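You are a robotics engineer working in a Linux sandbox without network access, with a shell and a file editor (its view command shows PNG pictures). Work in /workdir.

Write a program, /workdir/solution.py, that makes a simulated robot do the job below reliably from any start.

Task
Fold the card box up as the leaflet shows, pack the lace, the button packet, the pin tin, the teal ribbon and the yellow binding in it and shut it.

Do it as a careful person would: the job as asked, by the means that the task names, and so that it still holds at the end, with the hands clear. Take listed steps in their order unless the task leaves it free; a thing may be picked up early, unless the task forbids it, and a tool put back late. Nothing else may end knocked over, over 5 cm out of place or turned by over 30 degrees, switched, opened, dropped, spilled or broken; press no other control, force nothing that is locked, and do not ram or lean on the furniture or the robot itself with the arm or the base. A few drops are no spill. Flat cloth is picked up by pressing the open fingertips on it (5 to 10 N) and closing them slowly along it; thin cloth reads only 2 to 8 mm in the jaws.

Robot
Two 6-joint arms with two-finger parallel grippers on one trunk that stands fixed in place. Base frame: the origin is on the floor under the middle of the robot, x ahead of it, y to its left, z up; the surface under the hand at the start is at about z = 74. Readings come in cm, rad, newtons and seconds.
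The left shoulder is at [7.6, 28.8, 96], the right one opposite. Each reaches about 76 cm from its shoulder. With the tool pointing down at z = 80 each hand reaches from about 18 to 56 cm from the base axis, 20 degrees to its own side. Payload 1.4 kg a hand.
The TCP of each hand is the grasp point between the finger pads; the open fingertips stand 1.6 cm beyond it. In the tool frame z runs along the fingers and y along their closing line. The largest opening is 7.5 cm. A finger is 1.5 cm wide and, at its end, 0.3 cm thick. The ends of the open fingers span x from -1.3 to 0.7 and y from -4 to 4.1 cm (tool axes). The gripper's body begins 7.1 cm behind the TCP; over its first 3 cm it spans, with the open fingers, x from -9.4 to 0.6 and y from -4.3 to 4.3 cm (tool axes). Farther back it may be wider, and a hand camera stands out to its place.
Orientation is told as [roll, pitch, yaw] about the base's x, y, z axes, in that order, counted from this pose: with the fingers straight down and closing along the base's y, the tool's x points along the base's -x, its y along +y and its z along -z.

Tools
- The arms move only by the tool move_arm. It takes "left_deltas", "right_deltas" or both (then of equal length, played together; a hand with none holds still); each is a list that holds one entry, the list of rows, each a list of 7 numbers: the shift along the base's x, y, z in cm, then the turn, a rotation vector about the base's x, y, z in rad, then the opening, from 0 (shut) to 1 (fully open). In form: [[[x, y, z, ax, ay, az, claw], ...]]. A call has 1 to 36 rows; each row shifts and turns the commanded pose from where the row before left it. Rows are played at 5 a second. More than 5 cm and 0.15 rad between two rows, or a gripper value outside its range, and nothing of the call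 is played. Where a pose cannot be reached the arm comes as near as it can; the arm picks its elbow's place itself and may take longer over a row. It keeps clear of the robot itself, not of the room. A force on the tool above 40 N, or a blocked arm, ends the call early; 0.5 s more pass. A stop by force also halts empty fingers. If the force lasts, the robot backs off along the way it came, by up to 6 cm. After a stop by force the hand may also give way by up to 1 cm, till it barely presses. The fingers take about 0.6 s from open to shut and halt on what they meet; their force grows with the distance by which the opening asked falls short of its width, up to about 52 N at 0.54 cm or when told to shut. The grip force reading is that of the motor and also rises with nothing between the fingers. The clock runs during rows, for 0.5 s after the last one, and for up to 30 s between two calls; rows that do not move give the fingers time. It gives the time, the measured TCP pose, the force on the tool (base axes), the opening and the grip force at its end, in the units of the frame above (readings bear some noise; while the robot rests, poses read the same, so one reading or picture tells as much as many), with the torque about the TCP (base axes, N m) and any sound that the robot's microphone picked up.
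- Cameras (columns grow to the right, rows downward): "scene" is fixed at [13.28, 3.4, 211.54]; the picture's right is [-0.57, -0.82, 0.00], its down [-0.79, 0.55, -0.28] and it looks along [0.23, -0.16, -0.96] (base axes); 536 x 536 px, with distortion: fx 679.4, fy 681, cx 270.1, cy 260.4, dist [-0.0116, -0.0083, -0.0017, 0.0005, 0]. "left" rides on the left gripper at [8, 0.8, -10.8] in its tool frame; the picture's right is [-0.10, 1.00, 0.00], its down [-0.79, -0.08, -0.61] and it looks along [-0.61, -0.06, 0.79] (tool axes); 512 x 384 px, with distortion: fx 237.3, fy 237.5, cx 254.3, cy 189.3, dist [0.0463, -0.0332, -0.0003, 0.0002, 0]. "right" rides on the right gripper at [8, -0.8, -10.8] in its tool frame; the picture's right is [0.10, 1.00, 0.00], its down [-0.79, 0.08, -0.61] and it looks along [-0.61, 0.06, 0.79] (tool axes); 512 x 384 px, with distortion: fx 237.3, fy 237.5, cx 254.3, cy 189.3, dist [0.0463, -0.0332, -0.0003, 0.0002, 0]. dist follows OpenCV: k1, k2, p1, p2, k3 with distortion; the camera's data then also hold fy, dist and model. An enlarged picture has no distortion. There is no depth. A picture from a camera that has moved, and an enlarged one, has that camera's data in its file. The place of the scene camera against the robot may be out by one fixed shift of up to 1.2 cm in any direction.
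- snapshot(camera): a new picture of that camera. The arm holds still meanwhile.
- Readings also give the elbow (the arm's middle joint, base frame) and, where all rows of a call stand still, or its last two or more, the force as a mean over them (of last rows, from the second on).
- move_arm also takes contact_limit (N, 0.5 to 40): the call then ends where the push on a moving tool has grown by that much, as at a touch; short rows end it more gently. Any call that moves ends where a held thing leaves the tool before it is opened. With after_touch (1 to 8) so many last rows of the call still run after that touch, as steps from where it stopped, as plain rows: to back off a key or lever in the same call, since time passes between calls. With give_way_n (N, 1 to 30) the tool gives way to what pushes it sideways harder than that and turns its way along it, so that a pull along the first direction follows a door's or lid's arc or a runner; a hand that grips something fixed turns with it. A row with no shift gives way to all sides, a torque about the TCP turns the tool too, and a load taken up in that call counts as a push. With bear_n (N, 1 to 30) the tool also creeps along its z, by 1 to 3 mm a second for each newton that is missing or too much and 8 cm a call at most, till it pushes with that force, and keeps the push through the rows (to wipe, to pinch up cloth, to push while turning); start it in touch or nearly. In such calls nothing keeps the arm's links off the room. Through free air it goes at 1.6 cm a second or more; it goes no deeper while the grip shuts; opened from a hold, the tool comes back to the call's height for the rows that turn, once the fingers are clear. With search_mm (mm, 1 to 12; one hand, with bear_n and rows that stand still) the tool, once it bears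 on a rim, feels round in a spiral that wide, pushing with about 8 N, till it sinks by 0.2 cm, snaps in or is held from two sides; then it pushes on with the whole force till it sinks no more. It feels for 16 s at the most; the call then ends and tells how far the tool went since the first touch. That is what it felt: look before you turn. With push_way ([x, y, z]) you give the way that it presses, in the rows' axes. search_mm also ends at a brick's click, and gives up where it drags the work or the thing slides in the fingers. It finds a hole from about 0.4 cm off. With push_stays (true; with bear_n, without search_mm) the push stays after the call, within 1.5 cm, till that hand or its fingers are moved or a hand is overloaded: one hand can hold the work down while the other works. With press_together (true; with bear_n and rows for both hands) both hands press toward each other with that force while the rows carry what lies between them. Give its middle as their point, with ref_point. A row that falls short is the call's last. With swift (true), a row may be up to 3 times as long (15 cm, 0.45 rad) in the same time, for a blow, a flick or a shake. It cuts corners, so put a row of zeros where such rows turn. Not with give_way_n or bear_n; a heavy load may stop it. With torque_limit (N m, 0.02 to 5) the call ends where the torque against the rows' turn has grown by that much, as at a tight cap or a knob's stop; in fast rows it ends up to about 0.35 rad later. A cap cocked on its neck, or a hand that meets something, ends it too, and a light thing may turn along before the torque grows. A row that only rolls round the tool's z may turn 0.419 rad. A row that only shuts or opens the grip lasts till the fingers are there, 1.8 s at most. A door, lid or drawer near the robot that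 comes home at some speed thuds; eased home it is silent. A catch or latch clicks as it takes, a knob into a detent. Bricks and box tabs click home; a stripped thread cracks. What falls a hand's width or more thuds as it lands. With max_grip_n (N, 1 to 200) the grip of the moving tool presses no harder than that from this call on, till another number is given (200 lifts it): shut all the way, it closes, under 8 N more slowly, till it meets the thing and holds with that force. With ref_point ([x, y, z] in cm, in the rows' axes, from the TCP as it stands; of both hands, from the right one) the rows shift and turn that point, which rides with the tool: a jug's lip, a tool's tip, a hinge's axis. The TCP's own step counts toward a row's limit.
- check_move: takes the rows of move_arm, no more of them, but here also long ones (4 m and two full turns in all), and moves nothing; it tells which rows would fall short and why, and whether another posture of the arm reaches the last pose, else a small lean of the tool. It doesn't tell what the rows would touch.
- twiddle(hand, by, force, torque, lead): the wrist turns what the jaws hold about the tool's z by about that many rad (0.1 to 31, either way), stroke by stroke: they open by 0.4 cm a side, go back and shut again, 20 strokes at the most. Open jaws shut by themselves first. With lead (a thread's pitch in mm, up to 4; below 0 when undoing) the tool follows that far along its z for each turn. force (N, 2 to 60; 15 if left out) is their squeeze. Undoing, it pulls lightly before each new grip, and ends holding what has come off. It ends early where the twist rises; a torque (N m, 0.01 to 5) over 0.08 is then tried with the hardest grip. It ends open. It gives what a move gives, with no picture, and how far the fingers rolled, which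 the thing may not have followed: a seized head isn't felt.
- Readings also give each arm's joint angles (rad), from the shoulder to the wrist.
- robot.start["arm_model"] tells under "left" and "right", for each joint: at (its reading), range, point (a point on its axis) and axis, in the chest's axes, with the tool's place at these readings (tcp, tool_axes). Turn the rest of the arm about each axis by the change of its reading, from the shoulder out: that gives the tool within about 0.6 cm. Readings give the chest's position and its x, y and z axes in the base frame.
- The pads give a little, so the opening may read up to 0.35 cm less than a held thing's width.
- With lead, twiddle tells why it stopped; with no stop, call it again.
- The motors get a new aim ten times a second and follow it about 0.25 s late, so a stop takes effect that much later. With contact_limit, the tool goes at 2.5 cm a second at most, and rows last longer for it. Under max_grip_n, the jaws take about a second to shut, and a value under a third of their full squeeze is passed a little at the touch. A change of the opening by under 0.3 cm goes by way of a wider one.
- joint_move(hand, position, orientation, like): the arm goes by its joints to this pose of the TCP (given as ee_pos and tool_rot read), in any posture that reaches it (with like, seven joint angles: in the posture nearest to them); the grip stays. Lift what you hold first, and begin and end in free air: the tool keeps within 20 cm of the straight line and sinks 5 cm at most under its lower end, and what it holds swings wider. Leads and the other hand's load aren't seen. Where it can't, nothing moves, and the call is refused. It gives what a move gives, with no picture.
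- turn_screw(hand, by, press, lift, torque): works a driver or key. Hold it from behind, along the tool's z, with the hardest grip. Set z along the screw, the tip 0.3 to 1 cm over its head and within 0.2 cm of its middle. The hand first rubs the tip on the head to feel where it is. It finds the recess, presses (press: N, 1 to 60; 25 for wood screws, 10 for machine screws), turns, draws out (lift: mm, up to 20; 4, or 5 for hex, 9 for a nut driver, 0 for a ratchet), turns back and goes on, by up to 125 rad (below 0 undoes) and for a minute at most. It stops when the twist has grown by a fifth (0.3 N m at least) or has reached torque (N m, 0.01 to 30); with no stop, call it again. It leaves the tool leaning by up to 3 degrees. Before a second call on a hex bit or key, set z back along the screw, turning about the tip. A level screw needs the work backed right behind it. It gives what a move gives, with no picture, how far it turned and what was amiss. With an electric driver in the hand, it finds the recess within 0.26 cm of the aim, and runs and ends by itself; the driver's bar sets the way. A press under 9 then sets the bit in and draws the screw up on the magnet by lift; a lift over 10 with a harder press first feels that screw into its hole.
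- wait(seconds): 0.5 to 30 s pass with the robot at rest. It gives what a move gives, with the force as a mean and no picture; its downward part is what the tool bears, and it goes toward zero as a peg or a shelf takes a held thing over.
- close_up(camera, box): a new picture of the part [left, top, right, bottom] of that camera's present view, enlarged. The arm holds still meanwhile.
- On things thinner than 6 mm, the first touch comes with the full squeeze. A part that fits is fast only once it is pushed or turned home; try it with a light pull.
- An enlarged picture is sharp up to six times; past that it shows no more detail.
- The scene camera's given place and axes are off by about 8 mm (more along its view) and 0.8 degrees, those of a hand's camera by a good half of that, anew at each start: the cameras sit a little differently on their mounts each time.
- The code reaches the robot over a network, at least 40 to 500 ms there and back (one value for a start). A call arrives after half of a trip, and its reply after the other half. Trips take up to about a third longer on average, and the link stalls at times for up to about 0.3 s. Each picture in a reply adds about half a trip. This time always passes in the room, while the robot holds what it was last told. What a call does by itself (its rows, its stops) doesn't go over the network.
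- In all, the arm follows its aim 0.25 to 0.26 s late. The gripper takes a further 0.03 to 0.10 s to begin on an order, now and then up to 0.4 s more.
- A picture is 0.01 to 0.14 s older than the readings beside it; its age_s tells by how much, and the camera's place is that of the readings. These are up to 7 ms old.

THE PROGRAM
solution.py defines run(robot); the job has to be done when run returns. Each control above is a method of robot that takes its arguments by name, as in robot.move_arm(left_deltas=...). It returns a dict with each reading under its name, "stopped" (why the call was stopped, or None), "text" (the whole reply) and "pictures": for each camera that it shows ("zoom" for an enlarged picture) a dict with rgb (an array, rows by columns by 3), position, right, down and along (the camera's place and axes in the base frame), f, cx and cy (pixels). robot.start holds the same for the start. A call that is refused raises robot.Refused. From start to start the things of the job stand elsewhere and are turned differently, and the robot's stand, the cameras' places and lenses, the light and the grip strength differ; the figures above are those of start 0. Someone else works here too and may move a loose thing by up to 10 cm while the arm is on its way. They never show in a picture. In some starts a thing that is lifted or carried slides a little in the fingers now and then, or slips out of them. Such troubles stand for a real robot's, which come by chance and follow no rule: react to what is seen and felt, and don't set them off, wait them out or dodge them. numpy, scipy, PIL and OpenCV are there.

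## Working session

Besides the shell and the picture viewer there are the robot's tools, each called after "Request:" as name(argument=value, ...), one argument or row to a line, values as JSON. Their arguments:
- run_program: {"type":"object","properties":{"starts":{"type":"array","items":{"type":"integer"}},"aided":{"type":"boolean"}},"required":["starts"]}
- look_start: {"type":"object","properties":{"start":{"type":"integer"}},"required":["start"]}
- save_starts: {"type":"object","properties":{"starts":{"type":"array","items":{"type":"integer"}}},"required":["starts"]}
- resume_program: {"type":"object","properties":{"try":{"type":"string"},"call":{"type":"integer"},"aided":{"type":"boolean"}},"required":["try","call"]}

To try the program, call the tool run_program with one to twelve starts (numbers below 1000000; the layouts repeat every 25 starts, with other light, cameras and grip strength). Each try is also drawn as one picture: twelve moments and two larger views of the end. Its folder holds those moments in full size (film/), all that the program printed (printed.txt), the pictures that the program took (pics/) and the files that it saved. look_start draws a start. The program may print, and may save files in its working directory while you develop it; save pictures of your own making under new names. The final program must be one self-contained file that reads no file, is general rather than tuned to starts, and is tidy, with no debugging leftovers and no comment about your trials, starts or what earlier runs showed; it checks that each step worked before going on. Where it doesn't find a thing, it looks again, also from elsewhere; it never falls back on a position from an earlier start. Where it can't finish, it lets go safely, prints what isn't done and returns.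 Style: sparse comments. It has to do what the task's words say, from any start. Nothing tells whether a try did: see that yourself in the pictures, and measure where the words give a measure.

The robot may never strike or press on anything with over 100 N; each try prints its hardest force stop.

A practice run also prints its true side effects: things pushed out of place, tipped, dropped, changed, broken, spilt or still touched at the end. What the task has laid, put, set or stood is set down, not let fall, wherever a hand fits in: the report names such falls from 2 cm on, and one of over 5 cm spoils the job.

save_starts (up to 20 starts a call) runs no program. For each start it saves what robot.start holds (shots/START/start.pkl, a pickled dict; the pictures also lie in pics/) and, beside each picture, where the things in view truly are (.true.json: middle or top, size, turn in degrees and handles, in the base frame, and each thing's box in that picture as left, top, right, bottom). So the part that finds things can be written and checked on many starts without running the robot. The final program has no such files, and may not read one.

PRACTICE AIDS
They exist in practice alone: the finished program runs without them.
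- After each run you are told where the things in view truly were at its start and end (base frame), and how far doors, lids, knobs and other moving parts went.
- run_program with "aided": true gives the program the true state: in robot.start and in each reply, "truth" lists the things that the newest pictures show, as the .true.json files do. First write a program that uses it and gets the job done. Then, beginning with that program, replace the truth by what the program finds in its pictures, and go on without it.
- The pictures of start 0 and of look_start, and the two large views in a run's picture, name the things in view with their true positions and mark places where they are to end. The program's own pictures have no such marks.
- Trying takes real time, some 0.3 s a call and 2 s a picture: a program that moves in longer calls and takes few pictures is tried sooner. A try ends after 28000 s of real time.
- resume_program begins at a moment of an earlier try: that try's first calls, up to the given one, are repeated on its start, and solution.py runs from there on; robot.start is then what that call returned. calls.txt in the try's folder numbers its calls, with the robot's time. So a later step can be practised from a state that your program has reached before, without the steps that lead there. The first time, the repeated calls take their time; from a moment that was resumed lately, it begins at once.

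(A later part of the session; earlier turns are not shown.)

```bash
cd /workdir; cat src/d_fold.py
```

```text
HOLD_FORCE = 24.0
LIFT_GAP, LIFT_ROLL = 3.5, -12.0


def lowest(R, y=0.0):
    """The corner of a fingertip that comes lowest."""
    return vec(0.55 * np.clip(-R[2, 0] / 0.1, -1, 1), y, 1.6)


def hand_points(pose):
    return pose.at(finger_points(pose.w, np.arange(0, 8, 0.7)))


class Crease:
    """A crease that lies on the table, seen along it: x runs inward from it, z up. The edge to be lifted lies
    `reach` outside it, or, where that is negative, on the other side."""

    def __init__(self, box, name, along, camera, lean, reach, lead=15):
        point, out, _ = box.crease(name)
        self.out, self.reach = out * np.sign(reach), abs(reach)
        self.axis = np.cross(self.out, Z)
        self.point, self.camera, self.lean, self.lead = point + along * self.axis, camera, lean, lead

    def at(self, x, z):
        return self.point - x * self.out + z * Z

    def axes(self, roll):
        """Fingers closing across the crease; a positive roll lifts the outer one."""
        side = bearing(self.camera * self.axis) - self.camera * np.clip(self.lean / 2, -6, 6)
        return turn(self.axis, roll) @ attitude(side, side, self.lean)

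    def tip(self, outer, w):
        R = self.axes(0)
        return lowest(R, outer * np.sign(R[:, 1] @ self.out) * w / 2)

    def pose(self, outer, x, z, roll, w):
        return Pose.placing(self.tip(outer, w), self.at(x, z), self.axes(roll), w)

    def force(self, a, push, moment):
        """A push along the panel at the angle a, and what it takes to give this moment."""
        return (moment / self.reach * (Z * cos(a) - self.out * sin(a))) - push * (self.out * cos(a) + Z * sin(a))

    def on_edge(self, a, push=0.0, moment=0.0, under=0.0):
        """The outer pad pressed on the edge of the panel at the angle a: pose, fingertip and force."""
        pose = self.pose(1, -self.reach * cos(a), self.reach * sin(a) - 0.15 - under, LIFT_ROLL + 0.7 * max(0, a - 8), OPEN)
        return pose, self.tip(1, OPEN), self.force(a, push, moment)

    def arc(self, a, under=0.0):
        """The outer finger behind the panel at the angle a."""
        r = self.reach - np.interp(a, [25, 45, 75, 110, 140], [0, 0.4, 1.3, 1.4, 0.9])
        r -= max(0, self.reach - 5) * np.interp(a, [0, 60], [0, 0.22])
        x, z = -r * cos(a) - 0.15 * sin(a), max(-0.15 - under, r * sin(a) - np.interp(a, [25, 45, 75], [0.7 + under, 0.7, 0]))
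        w = np.interp(a, [20, 60], [OPEN, LIFT_GAP])
        moment = np.interp(a, [0, 12, 30, 60, 135], [0, 19, 17, 18, 22]) * self.reach / (self.reach - 0.5)
        return (self.pose(1, x, z, np.interp(a, [50, 110, 140, 170], [-self.lead, 0, 0, -10]), w), self.tip(1, w),
                self.force(a, np.interp(a, [25, 60], [22 / self.reach, 0]), moment))

    def pressed(self, a, force):
        pose, tip, _ = self.arc(a)
        return pose, tip, force * (Z * cos(a + 10) - self.out * sin(a + 10))


class Folder:
    def __init__(self, rig, box):
        self.rig, self.box = rig, box

    def pins(self, spots, force=HOLD_FORCE):
        """Ways for an arm to pin the card down with its shut fingers: merit and step."""
        def ways(arm):
            for spot in spots:
                home = bearing(arm.foot - spot)
                for camera, (toward, lean) in itertools.product((-70, -35, 0, 35, 70), [(0, 0), *itertools.product((-90, -45, 0, 45), (14, 28))]):
                    R = attitude(home + arm.sign * camera, home - arm.sign * toward, lean)
                    pose = Pose.placing(lowest(R), spot, R)
                    if arm.slack(pose) > 1 and self.box.clearance(hand_points(pose)) > 1:
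                        yield -lean / 15 - abs(camera) / 100, (pose, lowest(R), -force * Z)
        return ways

    def grips(self, wall, places, roll=0.0):
        """Ways for an arm to take a standing wall between its fingers: merit and step."""
        def ways(arm):
            for v, camera, lean in itertools.product(places, (-1, 1), (-24, -12, 0, 12, 24)):
                c = Crease(self.box, wall, 0, camera, lean, 4.8)
                c.point = c.point + self.box.R @ (0, v, 0)
                pose = c.pose(0, 2.4 * sin(roll), 2.4 * cos(roll), roll, 3.5)
                if arm.slack(pose) > 1 and self.box.clearance(hand_points(pose), [wall]) > 0.7:
                    yield -abs(lean) / 25, (pose, 0 * Z, 0 * Z)
        return ways

    def pair(self, works, helps, line=None):
        """The best of the works (merit, arm, key steps, plan), with one of the ways for the other hand to help."""
        best, holds, rated = None, {}, []
        for merit, arm, steps, plan in works:
            slack = min(arm.slack(step[0]) for step in steps)
            if slack > 0.8:
                rated.append((merit + min(4, slack) / 2, arm, steps, plan))
        for merit, arm, steps, plan in sorted(rated, key=lambda w: -w[0])[:30]:
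            holder = self.rig.other(arm)
            if holder not in holds:
                holds[holder] = [(m + min(holder.slack(step[0]), 4) / 2, step[0], holder.sweep([step])) for m, step in helps(holder)]
            swept = arm.sweep(steps)
            for m, pose, bulk in holds[holder]:
                room = gap(swept, bulk)
                off = 0 if line is None else abs((pose.p - steps[0][0].p) @ line)
                total = merit + m + min(room, 4) - off * off / 6
                if room > 1 and (best is None or total > best[0]):
                    best = total, arm, plan, pose, room
        if best is None:
            raise Trouble('the hands cannot both reach the box')
        log('pair', best[1].name, [x for x in best[2] if not isinstance(x, Arm)] if isinstance(best[2], tuple) else '', 'hold', self.box.local(best[3].p), best[3].R[:, 2], 'room %.1f merit %.1f' % (best[4], best[0]))
        return best[1:4]

    def take(self, arm, grip):
        self.rig.travel(arm, grip.shifted(4 * Z), self.box.origin[2] + 7)
        self.rig.go(arm, grip, step=2)
        self.rig.settle(arm, grip, 1)
        self.rig.send(arm, [arm.sent.opened(0)], hold=1, max_grip_n=15)
        trace(arm, 0 * Z, 'took')
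        arm.holding = True

    def release(self, arm):
        self.rig.send(arm, [arm.order(arm.pose.opened(4))], snap=True, hold=1)
        self.rig.let_up(arm, 5)

    def pin(self, arm, pose, force=HOLD_FORCE, brace=0.0):
        point = lowest(pose.R)
        self.rig.travel(arm, pose.shifted(2 * Z), self.box.origin[2] + 8)
        pose = self.rig.touch(arm, pose, point)
        self.rig.send(arm, [arm.pushing(pose, point, -force * Z + k * brace) for k in (0, 1)], step=0.8, swing=0.05)
        trace(arm, point, 'pin')
        arm.holding = True

    def plan_fold(self, name, reach, lead, places, spots, keys):
        works = []
        for arm, along, camera, lean in itertools.product(self.rig.arms, places, (-1, 1), (-20, -10, 10, 20, 30)):
            c = Crease(self.box, name, along, camera, lean, reach, lead)
            works.append((-abs(lean - 8) / 12, arm, keys(c), (along, camera, lean, reach, lead)))
        return self.pair(works, self.pins(spots), c.axis)

    def slide(self, goal):
        """Presses a fingertip of each hand on the flat blank and slides it to where the goal lies."""
        rig, box = self.rig, self.box
        n = int(max(norm(goal.origin - box.origin) / 2, abs(goal.yaw - box.yaw) / 5)) + 2
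        way = [Box(box.origin + t * (goal.origin - box.origin), box.yaw + t * (goal.yaw - box.yaw)) for t in np.linspace(0, 1, n)]
        paths = {}
        for arm, v in ((rig.left, 21), (rig.right, -6)):
            ways = []
            for u, lean in itertools.product((-6, -3, 0, 3, 6), (0, 12, 24)):
                home = bearing(arm.foot - box.at(u, v))
                R = attitude(home, home, lean)
                poses = [Pose.placing(lowest(R), b.at(u, v, THICK), turn(Z, b.yaw - box.yaw) @ R) for b in way]
                inside = min(poses[0].p[0], poses[-1].p[0]) - self.table_edge
                ways.append((min(4, inside - 2, arm.slack(poses[0]), arm.slack(poses[-1])) - lean / 20 - abs(u) / 10, poses))
            paths[arm] = max(ways, key=lambda w: w[0])[1]
        for arm, poses in paths.items():
            rig.travel(arm, poses[0].shifted(2 * Z), box.origin[2] + 6)
            level = rig.touch(arm, poses[0], lowest(poses[0].R)).p - poses[0].p
            paths[arm] = [pose.shifted(level) for pose in poses]
        pull = {arm: 3.5 * (poses[-1].p - poses[0].p) / max(2, norm(poses[-1].p - poses[0].p)) for arm, poses in paths.items()}
        rig.play({arm: [arm.pushing(poses[0], lowest(poses[0].R), -6 * Z)] +
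                  [arm.pushing(pose, lowest(pose.R), pull[arm] - 6 * Z) for pose in poses] for arm, poses in paths.items()}, step=1.0, swing=0.06)
        for arm, poses in paths.items():
            log('slid', arm.pose.p - poses[-1].p)
        rig.play({arm: [arm.pushing(arm.pose, lowest(arm.pose.R), -4 * Z), arm.order(arm.pose.shifted(0.5 * Z)), arm.order(arm.pose.shifted(4 * Z))]
                  for arm in paths}, step=1.0, swing=0.06)

    def find_level(self, arm, c, pose, tip, height):
        """Brings the finger down on the table beside the panel, and sets the crease's height by it."""
        start = pose.shifted(1.3 * c.out)
        self.rig.travel(arm, start.shifted(2 * Z), self.box.origin[2] + height)
        c.point = c.point + Z * (self.rig.touch(arm, start, tip).at(tip)[2] - start.at(tip)[2] + 0.08)
        trace(arm, tip, 'touch')

    def lever(self, arm, c, moment, to, under=0.0, push=8.0):
        """Presses the outer pad on the edge and takes it up till the crease gives; False if the edge slips off."""
        rig, (edge, tip, _) = self.rig, c.on_edge(0, under=under)
        if under:
            rig.travel(arm, edge.shifted(1.3 * c.out + 3 * Z), self.box.origin[2] + 3)
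            rig.go(arm, edge.shifted(1.3 * c.out), step=1.0)
        else:
            self.find_level(arm, c, edge, tip, 3)
            edge = c.on_edge(0)[0]
        forces = ((0, 0), (push, 0)) if under else ((0, 4), (push, 4), (push + 1, 3), (push + 1, 2), (push, 1.2))
        rig.send(arm, [arm.pushing(edge, tip, -f * c.out - down * Z) for f, down in forces], step=0.8, swing=0.05, hold=1)
        trace(arm, tip, 'slide')
        found = (arm.pose.at(tip) - edge.at(tip)) @ c.out
        held = abs(found) < 2.2
        if held:
            c.point = c.point + found * c.out
        for angles in np.linspace(0, to, 12).reshape(4, 3):
            if held:
                rig.send(arm, [arm.pushing(*c.on_edge(a, push, moment * min(1, a / 15), under)) for a in angles], step=1.0, swing=0.06)
                trace(arm, tip, 'up')
                held = norm(arm.pose.at(tip) - c.on_edge(angles[-1], under=under)[0].at(tip)) < 2.5
        return held

    def bend(self, arm, c, rest, to, under=0.0, press=0.0):
        """Gets the outer pad under the panel's edge, pushes it over to the angle, and lets it back gently."""
        rig, (first, tip, _) = self.rig, c.arc(0, under)
        if under:
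            rig.travel(arm, first.shifted(1.3 * c.out + 3 * Z), self.box.origin[2] + 3)
            rig.go(arm, first.shifted(1.3 * c.out), step=1.0)
        else:
            self.find_level(arm, c, first, tip, 3)
        rig.send(arm, [arm.pushing(c.arc(0, under)[0], tip, -f * c.out - (0 if under else 2) * Z) for f in (1, 5)], step=0.8, swing=0.05)
        trace(arm, tip, 'slide')
        angles = [a for a in (10, 17, 25, 35, 45, 60, 75, 90, 105, 120, 135, 150, 163) if rest < a < to - 3] + [to] * 2
        if not rig.follow(arm, [c.arc(a, under) for a in angles]):
            rig.let_up(arm, 2)
            return False
        if press:
            off = arm.pose.p - c.arc(to)[0].p
            for f in np.linspace(8, press, 4):
                pose, tip, force = c.pressed(135 + 1.3 * (f - 6), f)
                rig.bear(arm, pose.shifted(off), tip, force)
                trace(arm, tip, 'press')
        rig.go(arm, *[c.arc(a)[0] for a in np.linspace(to - 5, 0.7 * to - 30, 5)], step=1.2)
        rig.let_up(arm, 4)
        return True

    def set_up(self, arm, pose, hold, force=HOLD_FORCE, brace=0.0):
        """Brings the working hand over its place and pins the card with the other."""
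        self.rig.travel(arm, pose.shifted(6 * Z), self.box.origin[2] + 8)
        self.pin(self.rig.other(arm), hold, force, brace)

    def loosen_far_wall(self, under):
        box = self.box
        arm, plan, hold = self.plan_fold('far wall', -23.1, 0, (-4, 0, 4), [box.at(10.8, v, THICK) for v in (-4, 0, 4)],
                                         lambda c: [c.on_edge(0, -2), c.on_edge(0, 8), c.on_edge(32, 8, 40)])
        c = Crease(box, 'far wall', *plan)
        self.set_up(arm, c.on_edge(0)[0], hold, brace=4 * c.out)
        held = self.lever(arm, c, 40, 32, under)
        if held:
            self.rig.send(arm, [arm.pushing(*c.on_edge(*step, under)) for step in ((19, 8, 20), (5, 5, 0), (4, -2, 0))], step=1.5, swing=0.08)
        self.rig.let_up(arm, 2)
        self.rig.let_up(self.rig.other(arm), 7)
        return held

    def fold_side(self, name, under=0.0, to=135, press=20):
        box, s = self.box, -1 if name.startswith('near') else 1
        spots = [box.at(s * u, v, THICK) for u in (-6, -3, 0, 3) for v in (-5, 0, 5)]
        spots = [p for p in spots if p[0] > self.table_edge + 2]
        arm, plan, hold = self.plan_fold(name, 4.8, 14, (-5, 0, 5), spots, lambda c: [
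            (c.arc(0)[0].shifted(1.3 * c.out), Z, 0 * Z), *(c.arc(a) for a in (10, 50, 90, to)), c.pressed(155, press)])
        c = Crease(box, name, *plan)
        self.set_up(arm, c.arc(0)[0], hold, brace=3 * c.out)
        done = self.bend(arm, c, 5, to, under, press)
        self.rig.let_up(self.rig.other(arm), 7)
        return done

    def loosen(self, name, spots, walls, to=32, roll=0, places=(-5, 0, 5)):
        """Pins a flat panel and tips the rest up by a standing wall, so that the panel's edge stays off the table."""
        rig, box = self.rig, self.box
        hinge, out, _ = box.crease(name)
        hinge, out = vec(*hinge[:2], box.origin[2]), heading(bearing(out))

        def tipped(pose, a):
            S = turn(np.cross(Z, out), a)
            return Pose.placing(Z, hinge + S @ (pose.at(Z) - hinge), pose.R), Z, S @ Z * 2.5 * (a > 0)
        works = [(merit, arm, [tipped(grip, a) for a in (0, to / 2, to)], grip) for arm, wall in itertools.product(rig.arms, walls)
                 for merit, (grip, _, _) in self.grips(wall, places, roll)(arm) if (hinge - grip.p) @ out > 11]
        arm, grip, hold = self.pair(works, self.pins([box.at(u, v, THICK) for u, v in spots], 20))
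        self.set_up(arm, grip, hold, 20)
        self.take(arm, grip)
        grip = arm.pose
        rig.send(arm, [arm.pushing(*tipped(grip, a)) for a in np.linspace(0, to, 6)], step=2, swing=0.08)
        trace(arm, 0 * Z, 'tipped')
        rig.go(arm, *[tipped(grip, a)[0] for a in np.linspace(to, 1, 5)], step=2, swing=0.08)
        self.release(arm)
        rig.let_up(rig.other(arm), 7)

    def ear_pose(self, name, a, arm, skew, lean, stretch):
        """A finger's straight edge, low behind the ear at the angle a, and how far its upper part stands before its end.
        Pushed high up, the ear would lean the wall in and dig into the card below."""
        hinge, out, normal = self.box.crease(name)
        normal = heading(bearing(normal))
        n, home, w = normal * cos(a) - out * sin(a), bearing(arm.foot - hinge), 5.0 * (skew != 0)
        middle = wrap(bearing(normal - out) + skew - home)
        R = attitude(home + np.clip(middle + wrap(bearing(n) - bearing(normal - out)), -108, 108), bearing(-n), lean)
        R = turn(np.cross(Z, heading(home)), stretch * np.interp(abs(a - 25), [12, 45], [0, 1])) @ R
        side = -np.sign(skew)
        pusher = finger_points(1, [0])[:, 1] * side >= 0
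        end, rise = R @ (0, side * w / 2, 1.6), np.interp(a, [45, 80], [0, 1.4])
        low, high = (finger_points(w, [0]) @ R.T)[pusher] - end, finger_section(R, 3.4 - rise, w)[pusher] - end
        touching = np.vstack([low, high])
        weights = np.exp(touching @ n / 0.15)
        at = hinge - normal * np.interp(a, [60, 135], [0, 1.2]) + 3.8 * (out * cos(a) + normal * sin(a)) - n * THICK / 2 - weights @ touching / weights.sum()
        rise = max(rise, -0.3 - (finger_points(w, [0]) @ R.T - end)[:, 2].min())
        return Pose(vec(*at[:2], self.box.origin[2] + 1.2 + rise) - end, R, w), (high @ n).max() - (low @ n).max()

    def ear_works(self, name, arms, angles):
        works, starting = [], angles[0] < 20
        for plan in itertools.product(arms, (0, -75, 75) if starting else (0,), (0, 5, 12), (0, 15)):
            poses, overhangs = zip(*[self.ear_pose(name, a, *plan) for a in angles])
            if not starting or (max(overhangs[1:3]) < 0.1 and all(self.box.clearance(hand_points(p), [name]) > 0.35 for p in poses[1:])):
                works.append((-plan[2] / 20 - max(overhangs[1:]) - 5 * starting * max(-0.2, *overhangs[1:3]), plan[0], [(p, Z, 0 * Z) for p in poses], plan))
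        return works

    def push_ear(self, name, arm, plan, start, to):
        poses = [self.ear_pose(name, a, *plan)[0] for a in np.linspace(start, to, 10)]
        self.rig.travel(arm, poses[0], self.box.origin[2] + 6.5)
        self.rig.go(arm, *poses, step=1.8)
        self.rig.settle(arm, poses[-1], 1)
        trace(arm, vec(0, 0, 1.6), 'ear')
        back = [self.ear_pose(name, a, *plan)[0] for a in np.linspace(to, 0.5 * to, 4)]
        self.rig.go(arm, *back, back[-1].shifted(4 * Z), step=2.0)

    def fold_ear(self, name, to=158):
        rig, box = self.rig, self.box
        start, behind = box.angle[name] - 20, 1 if 'front' in name else -1
        pins = self.pins([box.at(u, behind * v, THICK) for u in (-4, 0, 4) for v in (4, 6)], 15)
        if start < 20:
            arm, plan, hold = self.pair(self.ear_works(name, rig.arms, (start, 13, 35, 70, 100)), pins)
            self.set_up(arm, self.ear_pose(name, start, *plan)[0], hold, 15)
            self.push_ear(name, arm, plan, start, 100)
            rig.let_up(rig.other(arm), 7)
            start = 25
        arm, plan, hold = self.pair(self.ear_works(name, rig.arms, (start, 70, 110, to)), pins)
        self.set_up(arm, self.ear_pose(name, start, *plan)[0], hold, 15)
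        self.push_ear(name, arm, plan, start, to)
        rig.let_up(rig.other(arm), 7)

    def stand_wall(self, arm, name, v):
        """Pushes a side wall upright from outside; the stiffness of its crease keeps it there."""
        best = []
        for camera, lean in itertools.product((-1, 1), (-12, 0, 12, 24)):
            c = Crease(self.box, name, 0, camera, lean, 4.8)
            c.point = c.point + self.box.R @ (0, v, 0)
            poses = [c.pose(1, x, z, -5, 3.5) for x, z in ((-2.8, 7), (-2.8, 3.4), (0.1, 3.4))]
            room = min(gap(arm.bulk(p), self.rig.other(arm).bulk(self.rig.other(arm).pose)) for p in poses)
            best.append((min(room, 3, *map(arm.slack, poses)) - abs(lean) / 30, poses, c))
        merit, poses, c = max(best, key=lambda b: b[0])
        log('stand', name, merit)
        self.rig.travel(arm, poses[1], self.box.origin[2] + 6.5)
        self.rig.send(arm, [arm.pushing(poses[2], c.tip(1, 3.5), -3 * c.out)], step=1.0)
        trace(arm, c.tip(1, 3.5), 'stand')
        self.rig.go(arm, poses[2].shifted(1.0 * c.out), poses[0].shifted(-1.5 * c.out), step=2.0)

    def roll_steps(self, c):
        """The inner finger takes the inner wall over the top and down; the outer one comes down behind the front wall."""
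        steps = []
        for x, z, w, roll, fx, fz in ((-7.6, 4.2, 6, -8, 0, 0), (-5.0, 6.0, 6, -8, 1.5, 1), (-2.4, 7.4, 6, -8, 2.5, 0.5), (0, 7.9, 6, -8, 3, 0),
                                      (1.6, 8.0, 6, -8, 5, -1.5), (3.0, 7.4, 6, -8, 4.5, -4), (4.0, 6.2, 6, -8, 2.5, -6),
                                      (4.4, 4.8, 6, -8, 0, -7), (3.9, 3.5, 4.4, -5, 0, -7), (3.0, 2.4, 3.2, -2, 2, -6),
                                      (1.9, 1.9, 2.0, 0, 4, -4), (1.0, 1.8, 0.9, 0, 5, -3)):
            steps.append((c.pose(-1, x, z, roll, w), c.tip(-1, w), fz * Z - fx * c.out))
        return steps
```

```bash
cd /workdir; for f in dev/g2.py dev/g7.py dev/r2.py dev/w3.py dev/c1.py; do echo "#### $f"; cat $f; done
```

```text
#### dev/g2.py
def run(robot):
  try:
    rig=dev_rig(robot,'038',3); box=DEV['true']; fo=Folder(rig,box); fo.table_edge=22
    fo.slide(Box(vec(38.5,-8,74),0)); look(rig,'slid')
    DEV['watch']=['near wall','far wall','back']
    if not fo.loosen_far_wall(0): return
    look(rig,'far loose'); DEV['watch']=['far wall']
    if not fo.fold_side('far wall'): return
    look(rig,'far'); DEV['watch']=['near wall','far wall','back']
    fo.loosen_near_wall(); look(rig,'near loose'); DEV['watch']=['near wall']
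    fo.fold_side('near wall'); look(rig,'near')
  except Trouble as e: log(e)
#### dev/g7.py
def run(robot):
  try:
    rig=dev_rig(robot,'057',165); box=DEV['true']; fo=Folder(rig,box); fo.table_edge=22
    for name in ('far back ear','near back ear','near front ear','far front ear'):
        DEV['watch']=[name,PANELS[name][0]]
        fo.fold_ear(name); expect({name:85}); mark(name)
    DEV['watch']=['front','top','inner','near wall','far wall','near front ear','far front ear']
    fo.loosen('front',[(u,-10) for u in (-2,0,2)],('near wall','far wall'),36,0); expect({'front':8}); mark('front loose')
    if box.angle['front']<4: return
    arm,plan,hold=fo.plan_fold('front',10,38,(-1.5,1.5),[box.at(u,v,.3) for u in (-2,0,2) for v in (3,5,7)],lambda c:[c.arc(0),c.arc(60)]+fo.roll_steps(c)[::3])
    c=Crease(box,'front',*plan)
    fo.set_up(arm,c.arc(0)[0],hold,brace=2*c.out)
    fo.bend(arm,c,5,95); expect({'front':43}); mark('raised')
    for w in ('near wall','far wall'): fo.stand_wall(arm,w,-4.5)
    snap(rig,arm.name); zoom(rig); mark('stood')
  except Trouble as e: log(e)
#### dev/r2.py
def run(robot):
  try:
    rig=dev_rig(robot,'060',257); box=DEV['true']; fo=Folder(rig,box); fo.table_edge=22
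    DEV['watch']=['front','top','inner','near wall','far wall','near front ear','far front ear']
    arm=rig.right; rig.left.holding=True
    c=Crease(box,'front',5.0,1,0,10,38)
    def S(x,z,w=6,roll=-8,fx=0,fz=0): return (c.pose(-1, x, z, roll, w), c.tip(-1, w), fz * Z - fx * c.out)
    rig.travel(arm,S(-8.6,5.2,4,-25)[0],74+9)
    rig.go(arm,S(-5.5,6.3,4,-25)[0],S(-2.5,7.6,4,-18)[0],S(-.3,8,5,-10)[0]); trace(arm,c.tip(-1,5))
    rig.follow(arm,[S(1.6,8,6,-8,6,-1.5),S(3,7.4,6,-8,5,-4),S(4,6.2,6,-8,3,-6),S(4.0,4.8,6,-8,1,-7),S(3.7,3.3,6,-4,0,-7)]); mark('level')
    rig.follow(arm,[S(3.2,2.0,5.2,-2,0,-6),S(2.9,1.0,4.5,0,-2,-4),S(2.8,.5,4.2,0,-4,-2)]); mark('down')
    g=c.pose(0,.35,1.0,0,0)
    rig.go(arm,g,hold=4,max_grip_n=200); trace(arm,c.tip(0,0),'squeeze'); mark('squeezed')
    rig.send(arm,[arm.sent],hold=4,max_grip_n=9); trace(arm,c.tip(0,0),'eased'); log(rig.reply['right_grip_force'])
    pt=vec(0,0,1.6); body=vec(-9.4,0,-6.9); g=arm.pose.opened(0); tip=g.at(pt); tip[2]=75.2
    for lean in (12,20,24):
        R=turn(box.R@Y,lean)@g.R; p=Pose.placing(pt,tip,R,0)
        rig.send(arm,[arm.order(p)],step=1,swing=.06); trace(arm,pt,'lean %d'%lean); log('   body',box.local(arm.pose.at(body)),'axis',arm.pose.R[:,2]@box.R)
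    mark('leaned')
    for f in (8,14,20,26,32):
        rig.send(arm,[arm.pushing(p,body,-f*Z)],step=.8,swing=.05); trace(arm,body,'push %d'%f)
    snap(rig,'left'); mark('pushed')
    rig.go(arm,p,step=1.5); trace(arm,pt,'off')
    rig.send(arm,[arm.sent.opened(2.5)],hold=3); trace(arm,pt,'open')
    rig.let_up(arm,2); zoom(rig); mark('opened')
  except Trouble as e: log(e)
#### dev/w3.py
def run(robot):
  try:
    rig=dev_rig(robot,'065',283); box=DEV['true']; fo=Folder(rig,box); fo.table_edge=22
    rig.let_up(rig.right,6); rig.let_up(rig.left,7)
    DEV['watch']=['back','lid','near wing','far wing','flap']
    fo.loosen('back',[(u,10.9) for u in (-1.5,0,1.5)],('near wall','far wall'),52,0,(-5.5,-4.5,-3.5)); expect({'back':7})
    def behind(c,a):
        r=np.interp(a,[0,15,40,70,97,120],[22.8,22.3,20.5,19.5,19,17.5])
        w=np.interp(a,[40,90],[OPEN,4])
        return c.pose(1,-r*cos(a),max(.5,r*sin(a)),np.interp(a,[40,95,120],[-50,-35,-30]),w), c.tip(1,w), c.force(a,0,25*(a>10))
    arm,plan,hold=fo.plan_fold('back',24.05,0,(-3,0,3),[box.at(u,v,.3) for u in (-3,0,3) for v in (-5,-3,0)],lambda c:[behind(c,a) for a in (0,40,70,97,115)])
    c=Crease(box,'back',plan[0],plan[1],0,24.05)
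    start=behind(c,0)[0]
    fo.set_up(arm,start.shifted(3.5*c.out),hold)
    rig.go(arm,start.shifted(3.5*c.out),start); trace(arm,c.tip(1,OPEN),'under')
    for group in ((10,20,30,40),(55,70,85,97),(107,115)):
        rig.send(arm,[arm.pushing(*behind(c,a)) for a in group],step=1.5,swing=.08); trace(arm,c.tip(1,arm.width),'raise')
    snap(rig,'scene'); log(tstate())
    rig.go(arm,*[behind(c,a)[0] for a in (100,80,65,50,42)],step=2.5,swing=.1); p=behind(c,42)[0]; rig.go(arm,p.shifted(-6*p.R[:,2]))
    expect({'back':38,'lid':10}); zoom(rig,(0,10,5),24); mark('raised')
    if box.angle['back']<25: return
    def seen():
        rig.park(arm); snap(rig,'scene')
    seen()
    import copy
    for name in ('near wing','far wing'):
        b0=copy.deepcopy(box); up=50-box.angle['back']-box.angle['lid']
        f=Flap(b0,name)
        m,a0,t0=max((min(4,*(arm.slack(f.wing(a,t,5,lift=l)) for l in (0,4)))-a/10-abs(t-10)/30,a,t) for a in (10,20,30,40) for t in (0,10,20,30)); log('a0',m,a0,t0)
        W=lambda a,w=0,lift=0: Flap(b0,name,-np.interp(a,[a0,100,150],[0,up,up-8])).wing(a,np.interp(a,[40,150],[t0,42 if name=='far wing' else 32]),w,lift=lift)
        log('slack',[round(arm.slack(W(a)),1) for a in (a0,75,120,150,172)])
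        rig.travel(arm,W(a0,6,4),74+18)
        rig.go(arm,W(a0,6)); rig.settle(arm,W(a0,6),1)
        rig.send(arm,[arm.sent.opened(0)],hold=2,max_grip_n=200); trace(arm,1.6*Z,'grip')
        rig.go(arm,*[W(a) for a in (45,75,105,130,145)],step=1,swing=.12); trace(arm,1.6*Z,'twist')
        for a in (155,163,175)[:2 if name=='far wing' else 3]:
            rig.go(arm,W(a),step=1,swing=.12); trace(arm,1.6*Z,'twist %d'%a); log('    err',(arm.pose.p-W(a).p)@box.R,deg(rotvec(arm.pose.R@W(a).R.T))@box.R)
        snap(rig,arm.name); zoom(rig,(0,14,10),20)
        rig.go(arm,W(140),W(110),W(85),step=1,swing=.12)
        rig.go(arm,W(85,3),snap=True,hold=2); rig.go(arm,W(85,3,6)); expect({name:85}); seen(); mark(name)
    F=lambda a,w,r=1.3: Flap(box0,'flap',np.interp(a,[20,100],[0,lean])).flap(a,-30,w,1,0,r)
    import copy; box0=copy.deepcopy(box); lean=max(0,box.angle['back']+box.angle['lid']-38)
    log('slack',[round(arm.slack(F(a,0)),1) for a in (0,30,60,100,110)])
    rig.travel(arm,F(0,5,6),74+24); rig.go(arm,F(0,5)); rig.settle(arm,F(0,5),1)
    rig.send(arm,[arm.sent.opened(0)],hold=2,max_grip_n=35); trace(arm,1.6*Z,'grip'); snap(rig,arm.name)
    for a in (25,50,75,100,110):
        rig.go(arm,F(a,0),step=1.2,swing=.1); trace(arm,1.6*Z,'flap %d'%a)
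    snap(rig,'scene'); log(tstate())
    rig.go(arm,F(85,0),F(60,0),step=1.2,swing=.1); rig.go(arm,F(60,4),snap=True,hold=2); rig.go(arm,F(60,4,7))
    seen(); zoom(rig,(0,10,5),24); mark('flap')
  except Trouble as e: log(e)
#### dev/c1.py
import copy
def lidlook(rig,box):
    snap(rig,'left'); log('   lid',tstate(['back','lid','flap','near wing','far wing']))
def flap(rig,fo,box,to=110):
    arm=rig.left; lidlook(rig,box)
    b0=copy.deepcopy(box); lean=box.angle['back']+box.angle['lid']-35
    F=lambda a,w,r=1.3: Flap(b0,'flap',np.interp(a,[20,100],[0,lean])).flap(a,-30,w,1,0,r)
    log('slack',[round(arm.slack(F(a,0)),1) for a in (0,30,60,100,110)])
    rig.travel(arm,F(0,6,6),74+22); rig.go(arm,F(0,6)); rig.settle(arm,F(0,6),1)
    rig.send(arm,[arm.sent.opened(0)],hold=2,max_grip_n=200); trace(arm,1.6*Z,'grip')
    for g in ((25,50),(75,100),(to,)):
        rig.go(arm,*[F(a,0) for a in g],step=1.2,swing=.1); trace(arm,1.6*Z,'flap %d'%g[-1])
    rig.go(arm,F(85,0),F(60,0),step=1.2,swing=.1); rig.go(arm,F(60,4),snap=True,hold=2); rig.go(arm,F(60,4,7)); lidlook(rig,box)
    rig.park(arm); expect({'flap':58}); lidlook(rig,box); mark('flap')
def shut(rig,fo,box):
    L,R=rig.left,rig.right
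    rig.let_up(R,8)
    W=7.2
    def push(c,a,s=None,off=.15):
        s=s or np.interp(a,[60,75,90,110,135],[13.5,10,7.5,6.6,6.2]); b=min(a,90)
        return c.pose(-1,-4.8*cos(b)-s*cos(a)-off*sin(a),4.8*sin(b)+s*sin(a)-off*cos(a),np.interp(a,[90,110,135,160,180],[-55,-50,-48,-38,-20]),W), c.tip(-1,W), np.interp(a,[40,90],[0,24])/s*(Z*cos(a)-c.out*sin(a))
    a0=box.angle['back']+box.angle['lid']
    m,k=max((min(L.slack(push(Crease(box,'back',*k,1),a)[0]) for a in (a0,60,90,135,160,180))-abs(k[2])/10,k) for k in itertools.product((0,),(-1,1),(-20,-10,0,10,20))); log('left',m,k)
    c=Crease(box,'back',*k,1)
    def corner(f,th,fl,r=2.9):
        d=th-fl; U=vec(16.3-12.3*cos(th),4.95+12.3*sin(th)); P=vec(16.3-15.29*cos(th)-r*cos(d)+.15*sin(d),4.8+15.29*sin(th)+r*sin(d)+.15*cos(d))
        w=norm(U-P)
        return f.pose(-1,*U,-bearing(U-P),w), f.tip(1,w), np.interp(fl,[55,110],[0,13])/r*(f.out*sin(d)-Z*cos(d))-1.5*Z
    m,k=max((min(R.slack(p) for f in [Crease(box,'front',*k,1)] for p in (f.pose(0,-.3,3.3,-45,0),corner(f,30,45)[0],corner(f,10,112)[0]))-abs(k[2])/10,k) for k in itertools.product((0,),(-1,1),(-20,-10,0,10,20))); log('right',m,k)
    f=Crease(box,'front',*k,1)
    log('room',gap(L.sweep([push(c,152)]),R.sweep([corner(f,31,45),corner(f,31,90),corner(f,10,112)])))
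    rig.travel(R,f.pose(0,-1.5,3.3,-45,0),74+8); rig.go(R,f.pose(0,-.5,3.3,-45,0)); rig.settle(R,f.pose(0,-.5,3.3,-45,0),1); R.holding=True
    first=push(c,a0,13.5,2.5)[0]
    rig.travel(L,first.shifted(6*c.out),74+15); rig.go(L,first)
    for g in ((a0+5,60,75,90),(105,115,125,135),(145,152)):
        rig.send(L,[L.pushing(*push(c,a)) for a in g],step=1.5,swing=.08); trace(L,c.tip(-1,W),'push %d'%g[-1])
    snap(rig,'right'); mark('lowered')
    top=corner(f,31,48)[0]
    rig.go(R,f.pose(0,-4,4,-45,0),f.pose(0,-5,14,-35,0),top.shifted(3*Z),top,step=2.5); trace(R,f.tip(-1,top.w),'over')
    back=c.pose(1,-.2,3.3,-50,W); rig.go(L,back); trace(L,c.tip(1,W),'back')
    rig.follow(R,[corner(f,*k) for k in ((31,60),(31,85))])
    rig.bear(L,back,c.tip(1,W),-2.5*c.out); trace(L,c.tip(1,W),'back')
    rig.follow(R,[corner(f,*k) for k in ((31,105),(29,118),(24,118),(19,116),(15,114),(11,110,2.4))]); snap(rig,'right'); log('   ',tstate())
    U=lambda th: (16.3-13*cos(th),4.95+13*sin(th))
    rig.play({L:[L.order(back.shifted(.3*c.out))],R:[R.pushing(f.pose(-1,*U(8),-20,6),f.tip(-1,6),-2.5*Z)]},step=1); trace(R,f.tip(-1,6),'off flap')
    rig.go(R,f.pose(-1,*U(14),-5,6),f.pose(0,*U(14),-5,0)); trace(R,f.tip(0,0),'shut')
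    for force in (0,4,9,14):
        rig.bear(R,f.pose(0,*U(0),-5,0),f.tip(0,0),-force*Z); trace(R,f.tip(0,0),'press %d'%force)
    rig.bear(L,back,c.tip(1,W),-5*c.out); trace(L,c.tip(1,W),'back'); rig.go(L,back.shifted(.5*c.out))
    snap(rig,'right'); zoom(rig,(0,0,5),14); mark('pressed')
    rig.go(L,L.pose.shifted(1.0*c.out+.5*Z).opened(W)); rig.let_up(L,6); rig.let_up(R,5); snap(rig,'right'); log(tstate()); rig.note(rig.robot.wait(seconds=20)); snap(rig,'right'); log(tstate()); look(rig,'shut'); zoom(rig,(0,0,5),14); log(tstate())
def run(robot):
  try:
    rig=dev_rig(robot,'074',346); box=DEV['true']; fo=Folder(rig,box); fo.table_edge=22; rig.right.holding=True
    DEV['watch']=['back','lid','near wing','far wing','flap']; box.angle['lid']=-4
    flap(rig,fo,box)
    if box.angle['flap']>30: shut(rig,fo,box)
  except Trouble as e: log(e)
```

```bash
cd /workdir; for f in dev/see0.py dev/cal1.py dev/h2.py dev/off.py dev/dry.py dev/mk.sh dev/logs.sh dev/sheet.py; do echo "#### $f"; cat $f; done; nproc; free -g
```

```text
#### dev/see0.py
import pickle,glob
for f in ('a_arm','b_box'): exec(open('/workdir/src/%s.py'%f).read())
np.set_printoptions(precision=2,suppress=True,linewidth=200)
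class View:
    def __init__(self,pic):
        self.rgb=pic['rgb']; self.p=np.array(pic['position'],float)
        self.R=Rotation.from_matrix(np.c_[pic['right'],pic['down'],pic['along']]).as_matrix()
        self.f=vec(pic['f'],pic.get('fy',pic['f'])); self.c=vec(pic['cx'],pic['cy']); self.dist=np.array(pic.get('dist',np.zeros(5)))
    def project(self,points,p=None,R=None):
        d=(points-(self.p if p is None else p))@(self.R if R is None else R)
        z=np.maximum(d[...,2],1e-3); x,y=d[...,0]/z,d[...,1]/z; r=np.minimum(x*x+y*y,2.0); k1,k2,p1,p2,_=self.dist; k=1+k1*r+k2*r*r
        return np.stack([x*k+2*p1*x*y+p2*(r+2*x*x),y*k+p1*(r+2*y*y)+2*p2*x*y],-1)*self.f+self.c
def sample(img,px): return cv2.remap(img,px[...,0].astype('f4'),px[...,1].astype('f4'),cv2.INTER_LINEAR,borderValue=np.nan)
def outline(step=.5):
    P=[];N=[]
    polys=[np.array(p[3],'f4') for p in PANELS.values()]
    for poly in polys:
        s=np.sign(cv2.contourArea(poly,True))
        for a,b in zip(poly,np.roll(poly,-1,0)):
            L=norm(b-a); n=s*vec(b[1]-a[1],a[0]-b[0])/L
            for t in (np.arange(int(L/step)+1)+.5)/(int(L/step)+1):
                p=a+t*(b-a)
                if all(cv2.pointPolygonTest(q,tuple(map(float,p+d*n)),False)<0 for q in polys for d in (.1,.3,.6,1.0)): P.append([*p,0]); N.append([*n,0])
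    return np.array(P),np.array(N)
OP,ON=outline()
def fit(view,box,pivot,show=None):
    img=cv2.GaussianBlur(view.rgb.astype('f4'),(0,0),.8); L=np.log(img+8); ch=np.dstack([L[...,0]-L[...,1],L[...,1]-L[...,2]])
    P=OP@box.R.T+box.origin; N=ON@box.R.T
    P[:,2]=box.origin[2]+np.where(((view.p-P)*N).sum(1)>0,.2,.3)
    inner=view.project(np.array([box.at(u,v,.3) for u in np.linspace(-8,8,12) for v in np.linspace(-16,30,30)]))[None]
    c=sample(ch,inner)[0]; c=c[np.isfinite(c[:,0])&(c.sum(1)>.25)]; tan=np.median(c,0)
    card=np.exp(-((ch-tan)**2/[.09**2,.15**2]).sum(2)/2).astype('f4'); warm=(img[...,0]-img[...,2]).astype('f4')
    hand=(img.max(2)<85)&(ch.sum(2)<.25); n,lab=cv2.connectedComponents(cv2.erode(hand.astype('u1'),np.ones((3,3)))); hand=cv2.dilate((lab==lab[-8,256]).astype('u1'),np.ones((11,11))).astype('f4')
    def cam(x):
        S=rot(x[3:]); return pivot+x[:3]+S@(view.p-pivot),S@view.R
    x=np.zeros(6); prior=1/vec(1,1,1,.06,.06,.06)
    for reach,sig in ((30,10),(24,6),(16,4),(10,2.5),(6,1.5),(4,1),(4,.7),(4,.7)):
        p,R=cam(x); px=view.project(P,p,R); T=np.cross(N,Z); t=view.project(P+.05*T,p,R)-px; n=np.c_[t[:,1],-t[:,0]]; n/=norm(n,axis=1)[:,None]+1e-9
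        n*=np.sign(((view.project(P+.05*N,p,R)-px)*n).sum(1))[:,None]
        s=np.arange(-reach-4,reach+4.1,.5); grid=px[:,None]+s[None,:,None]*n[:,None]
        C,Wm,H=sample(card,grid),sample(warm,grid),sample(hand,grid)
        i=np.arange(8,len(s)-8); drop=(Wm[:,i-2]-Wm[:,i+2])/np.maximum(Wm[:,i-6],15)
        sc=np.nan_to_num(drop*C[:,i-6]*(1-C[:,i+6])*(1-H[:,i]))*np.exp(-(s[i]/reach)**2/2)
        j=sc.argmax(1); k=np.arange(len(P)); ok=(sc[k,j]>.15)&(((P-p)@R[:,2])>3)
        w=np.clip(np.nan_to_num(drop),0,None)**2*(np.abs(np.arange(len(i))-j[:,None])<=3); off=(w*s[i]).sum(1)/(w.sum(1)+1e-9)
        tgt=(px+off[:,None]*n)[ok]; nn=n[ok]
        for _ in range(3):
            f=lambda x:((view.project(P[ok],*cam(x))-tgt)*nn).sum(1)
            r=f(x); J=np.array([(f(x+e*1e-4)-r)/1e-4 for e in np.eye(6)]).T; w=1/(1+(r/sig)**2)/sig**2/6
            A=(J.T*w)@J+np.diag(prior**2); x=x-np.linalg.solve(A,(J.T*w)@r+prior**2*x)
    if show is not None:
        im=view.rgb.copy()
        for q in view.project(P): cv2.circle(im,tuple(np.clip(q,-999,999).astype(int).tolist()),1,(255,0,0),-1)
        for q in view.project(P,*cam(x)): cv2.circle(im,tuple(np.clip(q,-999,999).astype(int).tolist()),1,(0,255,0),-1)
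        show.append(im)
    return x,np.linalg.inv(A),(np.abs(r)<1.5).sum(),np.median(np.abs(r))
if __name__=='__main__':
    from PIL import Image
    out={}; show=[]
    for s in (14,0,6,9):
        D,st=pickle.load(open('runs/053_start%d/cal.pkl'%s,'rb'))
        for d in D:
            for e in (d,d.get('loaded')):
                if e is None: continue
                b=Box([0,0,0],0); vars(b).update(e['box']); pose=Pose(**e['reading']); tip=pose.at(vec(0,0,1.6))
                x,C,n,m=fit(View(e['pic']),b,tip,show); e['fit']=x,C,n; e['cam']=View(e['pic']).p,View(e['pic']).R; del e['pic']
                print(s,e['arm'][0],'L' if e is not d else ' ',tip[:2],x[:3],deg(x[3:]),'sd',np.sqrt(np.diag(C))[:3],n,'%.2f'%m,'dz %.2f'%-d['z'])
        out[s]=D
    pickle.dump(out,open('/tmp/fits.pkl','wb'))
    W=Image.new('RGB',(1600,1200))
    for k,im in enumerate(show[::6][:16]): W.paste(Image.fromarray(im).resize((400,300)),(k%4*400,k//4*300))
    W.save('/tmp/a.png')
#### dev/cal1.py
exec(open('/workdir/dev/see0.py').read().split("if __name__")[0])
from scipy.optimize import least_squares
out=pickle.load(open('/tmp/fits.pkl','rb')); st=pickle.load(open('shots/14/start.pkl','rb'))
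def grav(arm,q):
    p,R,pts,axes=arm.forward(q); m=[(0.5*(pts[1]+pts[2]),8,2),(pts[2],5,2),(0.5*(pts[2]+pts[3]),5,3),(pts[3],4,3),(pts[4],4,4),(p+R@vec(-4,0,-10),8,6)]
    return sum(np.cross(axes,c-pts)@(-w*Z)*(np.arange(6)<k) for c,w,k in m)
for mode in ('off','off+tool'):
  print(mode)
  for s,D in out.items():
    for name in ('left','right'):
        arm=Arm(name,st); E=[d for d in D if d['arm']==name and d['fit'][2]>50 and abs(d['Ft'][2])>.5]; T=[d for d in D if d['arm']==name and d['Ft'][2]<-1]
        def pred(d,x):
            r=Pose(**d['reading']); r0=arm.posed(d['q'],0); t=arm.posed(d['q']+x[:6],0)
            S=t.R@r0.R.T; tip=vec(0,0,1.6); return t.at(tip)-r0.at(tip)+r.R@x[12:15],rotvec(S),r,t.at(d['point'])-r0.at(d['point'])+r.R@x[12:15]
        def res(x,raw=False):
            o=[]
            for d in E:
                dp,dr,r,_=pred(d,x); Rc=d['cam'][1]; w=Rc@x[9:12]
                e=np.r_[dp+Rc@x[6:9]+np.cross(w,r.at(vec(0,0,1.6))-d['cam'][0]),dr+w]-d['fit'][0]
                C=d['fit'][1]*4+np.diag(vec(.1,.1,.1,.004,.004,.004)**2)
                o.append(e if raw else np.linalg.solve(np.linalg.cholesky(C),e))
            z=np.array([pred(d,x)[3][2]+d['z'] for d in T])
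            if raw: return np.array(o),z
            return np.r_[np.ravel(o),z/.1,x/np.r_[[.05]*6,.5,.5,.8,[.01]*3,[1e-3 if mode=='off' else 1]*3]]
        o=least_squares(res,np.zeros(15),loss='soft_l1'); x=o.x; e,z=res(x,True)
        print(s,name[0],len(E),'q',deg(x[:6]),'cam',x[6:9],deg(x[9:12]),x[12:],'| rms',np.sqrt((e[:,:3]**2).mean(0)),deg(np.sqrt((e[:,3:]**2).mean(0))),'z %.2f'%z.std(),'cost %.0f'%o.cost)
#### dev/h2.py
def run(robot):
  try:
    rig=dev_rig(robot); box=DEV['true']; rng=np.random.default_rng(int(box.origin[0]*10)); data=[]
    parks(rig); snap(rig,'scene'); zoom(rig,(0,7,0),32); pics=[]
    def keep(p): return {k:v for k,v in p.items()}
    for arm in rig.arms:
        n=0
        while n<10:
            p=box.at(rng.uniform(-12,12),rng.uniform(-7,7) if rng.random()<.6 else rng.uniform(17,25),.3); home=bearing(arm.foot-p)
            R=attitude(home+rng.uniform(-110,110),rng.uniform(0,360),rng.uniform(0,30)); pose=Pose.placing(lowest(R),p,R)
            if arm.slack(pose)<2 or arm.slack(pose.shifted(5*Z))<2 or p[0]>54 or gap(arm.bulk(pose),rig.other(arm).bulk(rig.other(arm).pose))<4: continue
            rig.travel(arm,pose.shifted(3*Z),82); n+=1
            r=rig.note(robot.snapshot(camera=arm.name)); d=dict(arm=arm.name,pic=r['pictures'][arm.name],q=arm.q,reading=vars(arm.reading),lag=arm.lag(),box=dict(vars(box)))
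            t=rig.touch(arm,pose,lowest(R)); d['z']=t.at(lowest(R))[2]-74.3; d['point']=lowest(R); d['Ft']=arm.felt(lowest(R))
            if n<=3:
                rig.bear(arm,t,lowest(R),-20*Z); r=rig.note(robot.snapshot(camera=arm.name))
                d['loaded']=dict(arm=arm.name,pic=r['pictures'][arm.name],q=arm.q,reading=vars(arm.reading),lag=arm.lag(),box=dict(vars(box)))
            rig.let_up(arm,3); data.append(d); log(arm.name,p,'dz %.2f'%d['z'],d['Ft'])
        rig.park(arm)
    pickle.dump((data,robot.start),open('cal.pkl','wb'))
  except Trouble as e: log(e)
#### dev/off.py
import glob,pickle,time
for f in sorted(glob.glob('/workdir/src/*.py')): exec(open(f).read())
def log(*a): print(*a)
class Fake:
    def __init__(s,n=14): s.start=pickle.load(open('/workdir/shots/%d/start.pkl'%n,'rb'))
def offline(run=None,base=0,n=14):
    rig=Rig(Fake(n)); box=None
    if run:
        S=pickle.load(open(glob.glob('/workdir/runs/%s*/state%d.pkl'%(run,base))[0],'rb'))
        box=Box([0,0,74],0); vars(box).update(S['true'])
    return rig,box
#### dev/dry.py
import glob,pickle,time,sys,os
src=open('/workdir/solution.py').read(); os.makedirs('/tmp/dry',exist_ok=True); os.chdir('/tmp/dry')
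exec(src)
def log(*a):
    if not (a and str(a[0]) in ('  .','pin','took','touch','slide','up','down','press')): print(*a)
DEV['dry']=True
class Fake:
    class Refused(Exception): pass
    def __init__(s,n=14):
        s.start=pickle.load(open('/workdir/shots/%d/start.pkl'%n,'rb')); s.clock=0; s.calls=0
    def reply(s):
        r={'stopped':None,'text':'','clock':s.clock,'pictures':s.start['pictures']}; s.calls+=1
        for a in DEV['rig'].arms:
            r[a.name+'_ee_pos']=a.sent.p; r[a.name+'_tool_rot']=Rotation.from_matrix(a.sent.R@DOWN.T).as_euler('xyz'); r[a.name+'_gripper_width']=a.sent.w
        return r
    def move_arm(s,**k):
        rows=[v[0] for n,v in k.items() if n.endswith('deltas')]; s.clock+=len(rows[0])*.2+.8
        for r in sum(rows,[]): assert norm(r[:3])<=5 and norm(r[3:6])<=.15,r
        return s.reply()
    def snapshot(s,**k): return s.reply()
    def close_up(s,**k): return s.reply()
    def wait(s,**k): return s.reply()
t=time.time(); f=Fake(); run(f); print('cpu %.0f sim %.0f calls %d'%(time.time()-t,f.clock,f.calls))
#### dev/mk.sh
#!/bin/bash
cd /workdir; cat src/[a-y]_*.py src/z_dev.py "$@" > solution.py; python3 -m py_compile solution.py
#### dev/logs.sh
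#!/bin/bash
cd /workdir; for d in $(ls -d runs/* | sort -V | tail -$(( ${1:-1} > 12 ? 1 : ${1:-1} ))); do echo "#### $d"; cat $d/log.txt | grep -v "times; it has" | cut -c1-${W:-170}; grep -v '^$' $d/printed.txt | tail -${T:-3}; done
#### dev/sheet.py
import sys,glob,cv2,numpy as np,os
run=sorted(glob.glob('/workdir/runs/*'))[-1] if len(sys.argv)<2 or sys.argv[1]=='-' else glob.glob('/workdir/runs/%s*'%sys.argv[1])[0]
pat=sys.argv[2] if len(sys.argv)>2 else 'zoom'
cols=int(sys.argv[3]) if len(sys.argv)>3 else 4
sz=int(sys.argv[4]) if len(sys.argv)>4 else 400
f=[p for p in sorted(glob.glob(run+'/pics/*.png')) if any(k in os.path.basename(p) for k in pat.split(',')) and not os.path.basename(p).startswith('000')]
if len(sys.argv)>5: f=eval('f[%s]'%sys.argv[5])
ims=[]
for p in f:
    im=cv2.imread(p); k=sz/max(im.shape[:2]); im=cv2.resize(im,None,fx=k,fy=k,interpolation=cv2.INTER_AREA)
    o=np.zeros((sz,sz,3),np.uint8); o[:im.shape[0],:im.shape[1]]=im[:sz,:sz]
    cv2.putText(o,os.path.basename(p)[:-4],(3,14),0,.5,(0,255,255),1); ims.append(o)
while len(ims)%cols: ims.append(np.zeros((sz,sz,3),np.uint8))
cv2.imwrite('/tmp/a.png',np.vstack([np.hstack(ims[i:i+cols]) for i in range(0,len(ims),cols)]))
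print(run,len(f))
2
               total        used        free      shared  buff/cache   available
Mem:               3           0           3           0           0           3
Swap:              0           0           0
```

View /workdir/start0/pics/000_scene.png

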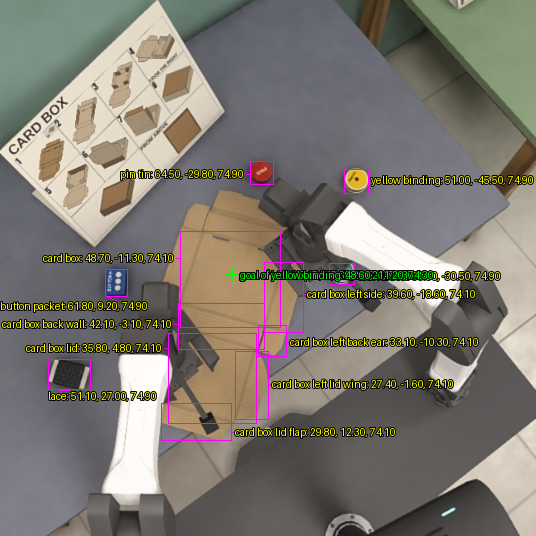

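```bash
cd /workdir; ls runs | tr '\n' ' '; echo; for r in 053_start0 053_start6 053_start9 053_start14 060_start14 065_start14 074_start14 079_start14; do echo $r $(ls runs/$r/pics/*zoom*.png 2>/dev/null | xargs -n1 basename); done; cat runs/079_start14/pics/$(ls runs/079_start14/pics | grep zoom | grep -v png | head -1); du -sh runs; df -h /workdir | tail -1
```

```text
002_start0 003_start0 004_start11 005_start11 006_start14 007_start14 008_start14 009_start6 010_start6 011_start7 012_start7 013_start6 014_start6 015_start14 016_start14 017_start14 018_start14 019_start14 020_start14 021_start14 022_start14 023_start14 024_start14 025_start14 026_start14 027_start14 028_start14 029_start14 030_start14 031_start14 032_start14 033_start14 034_start14 035_start14 036_start14 037_start14 038_start14 039_start14 040_start14 041_start14 042_start14 043_start14 044_start14 045_start14 046_start14 047_start14 048_start14 049_start14 050_start14 051_start14 052_start14 053_start0 053_start14 053_start6 053_start9 054_start14 055_start14 056_start14 057_start14 058_start14 059_start14 060_start14 061_start14 062_start14 063_start14 064_start14 065_start14 066_start14 067_start14 068_start14 069_start14 070_start14 071_start14 072_start14 073_start14 074_start14 075_start14 076_start14 077_start14 078_start14 079_start14 
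053_start0 006_zoom.png
053_start6 006_zoom.png
053_start9 005_zoom.png
053_start14 006_zoom.png
060_start14 307_zoom.png
065_start14 309_zoom.png 336_zoom.png
074_start14 338_zoom.png 371_zoom.png 383_zoom.png 397_zoom.png 419_zoom.png
079_start14 454_zoom.png 465_zoom.png
{"position": [-3.97, -15.21, 206.71], "right": [0.1141, -0.9935, 0.0], "down": [-0.9158, -0.1051, -0.3877], "along": [0.3852, 0.0442, -0.9218], "f": 2579.1, "cx": 331.8, "cy": 106.2, "age_s": 0.037}482M	runs
/dev/vda        252G  1.9G   80G   3% /
```

```bash
cd /workdir; python3 - <<'E'
import cv2,numpy as np
ims=[cv2.resize(cv2.imread('shots/%d/pics/000_scene.png'%s),(380,380),interpolation=cv2.INTER_AREA) for s in range(20)]
for s,i in enumerate(ims): cv2.putText(i,str(s),(3,18),0,.7,(0,255,255),2)
cv2.imwrite('/tmp/a.png',np.vstack([np.hstack(ims[i:i+5]) for i in range(0,20,5)]))
E
```

```text
(no output)
```

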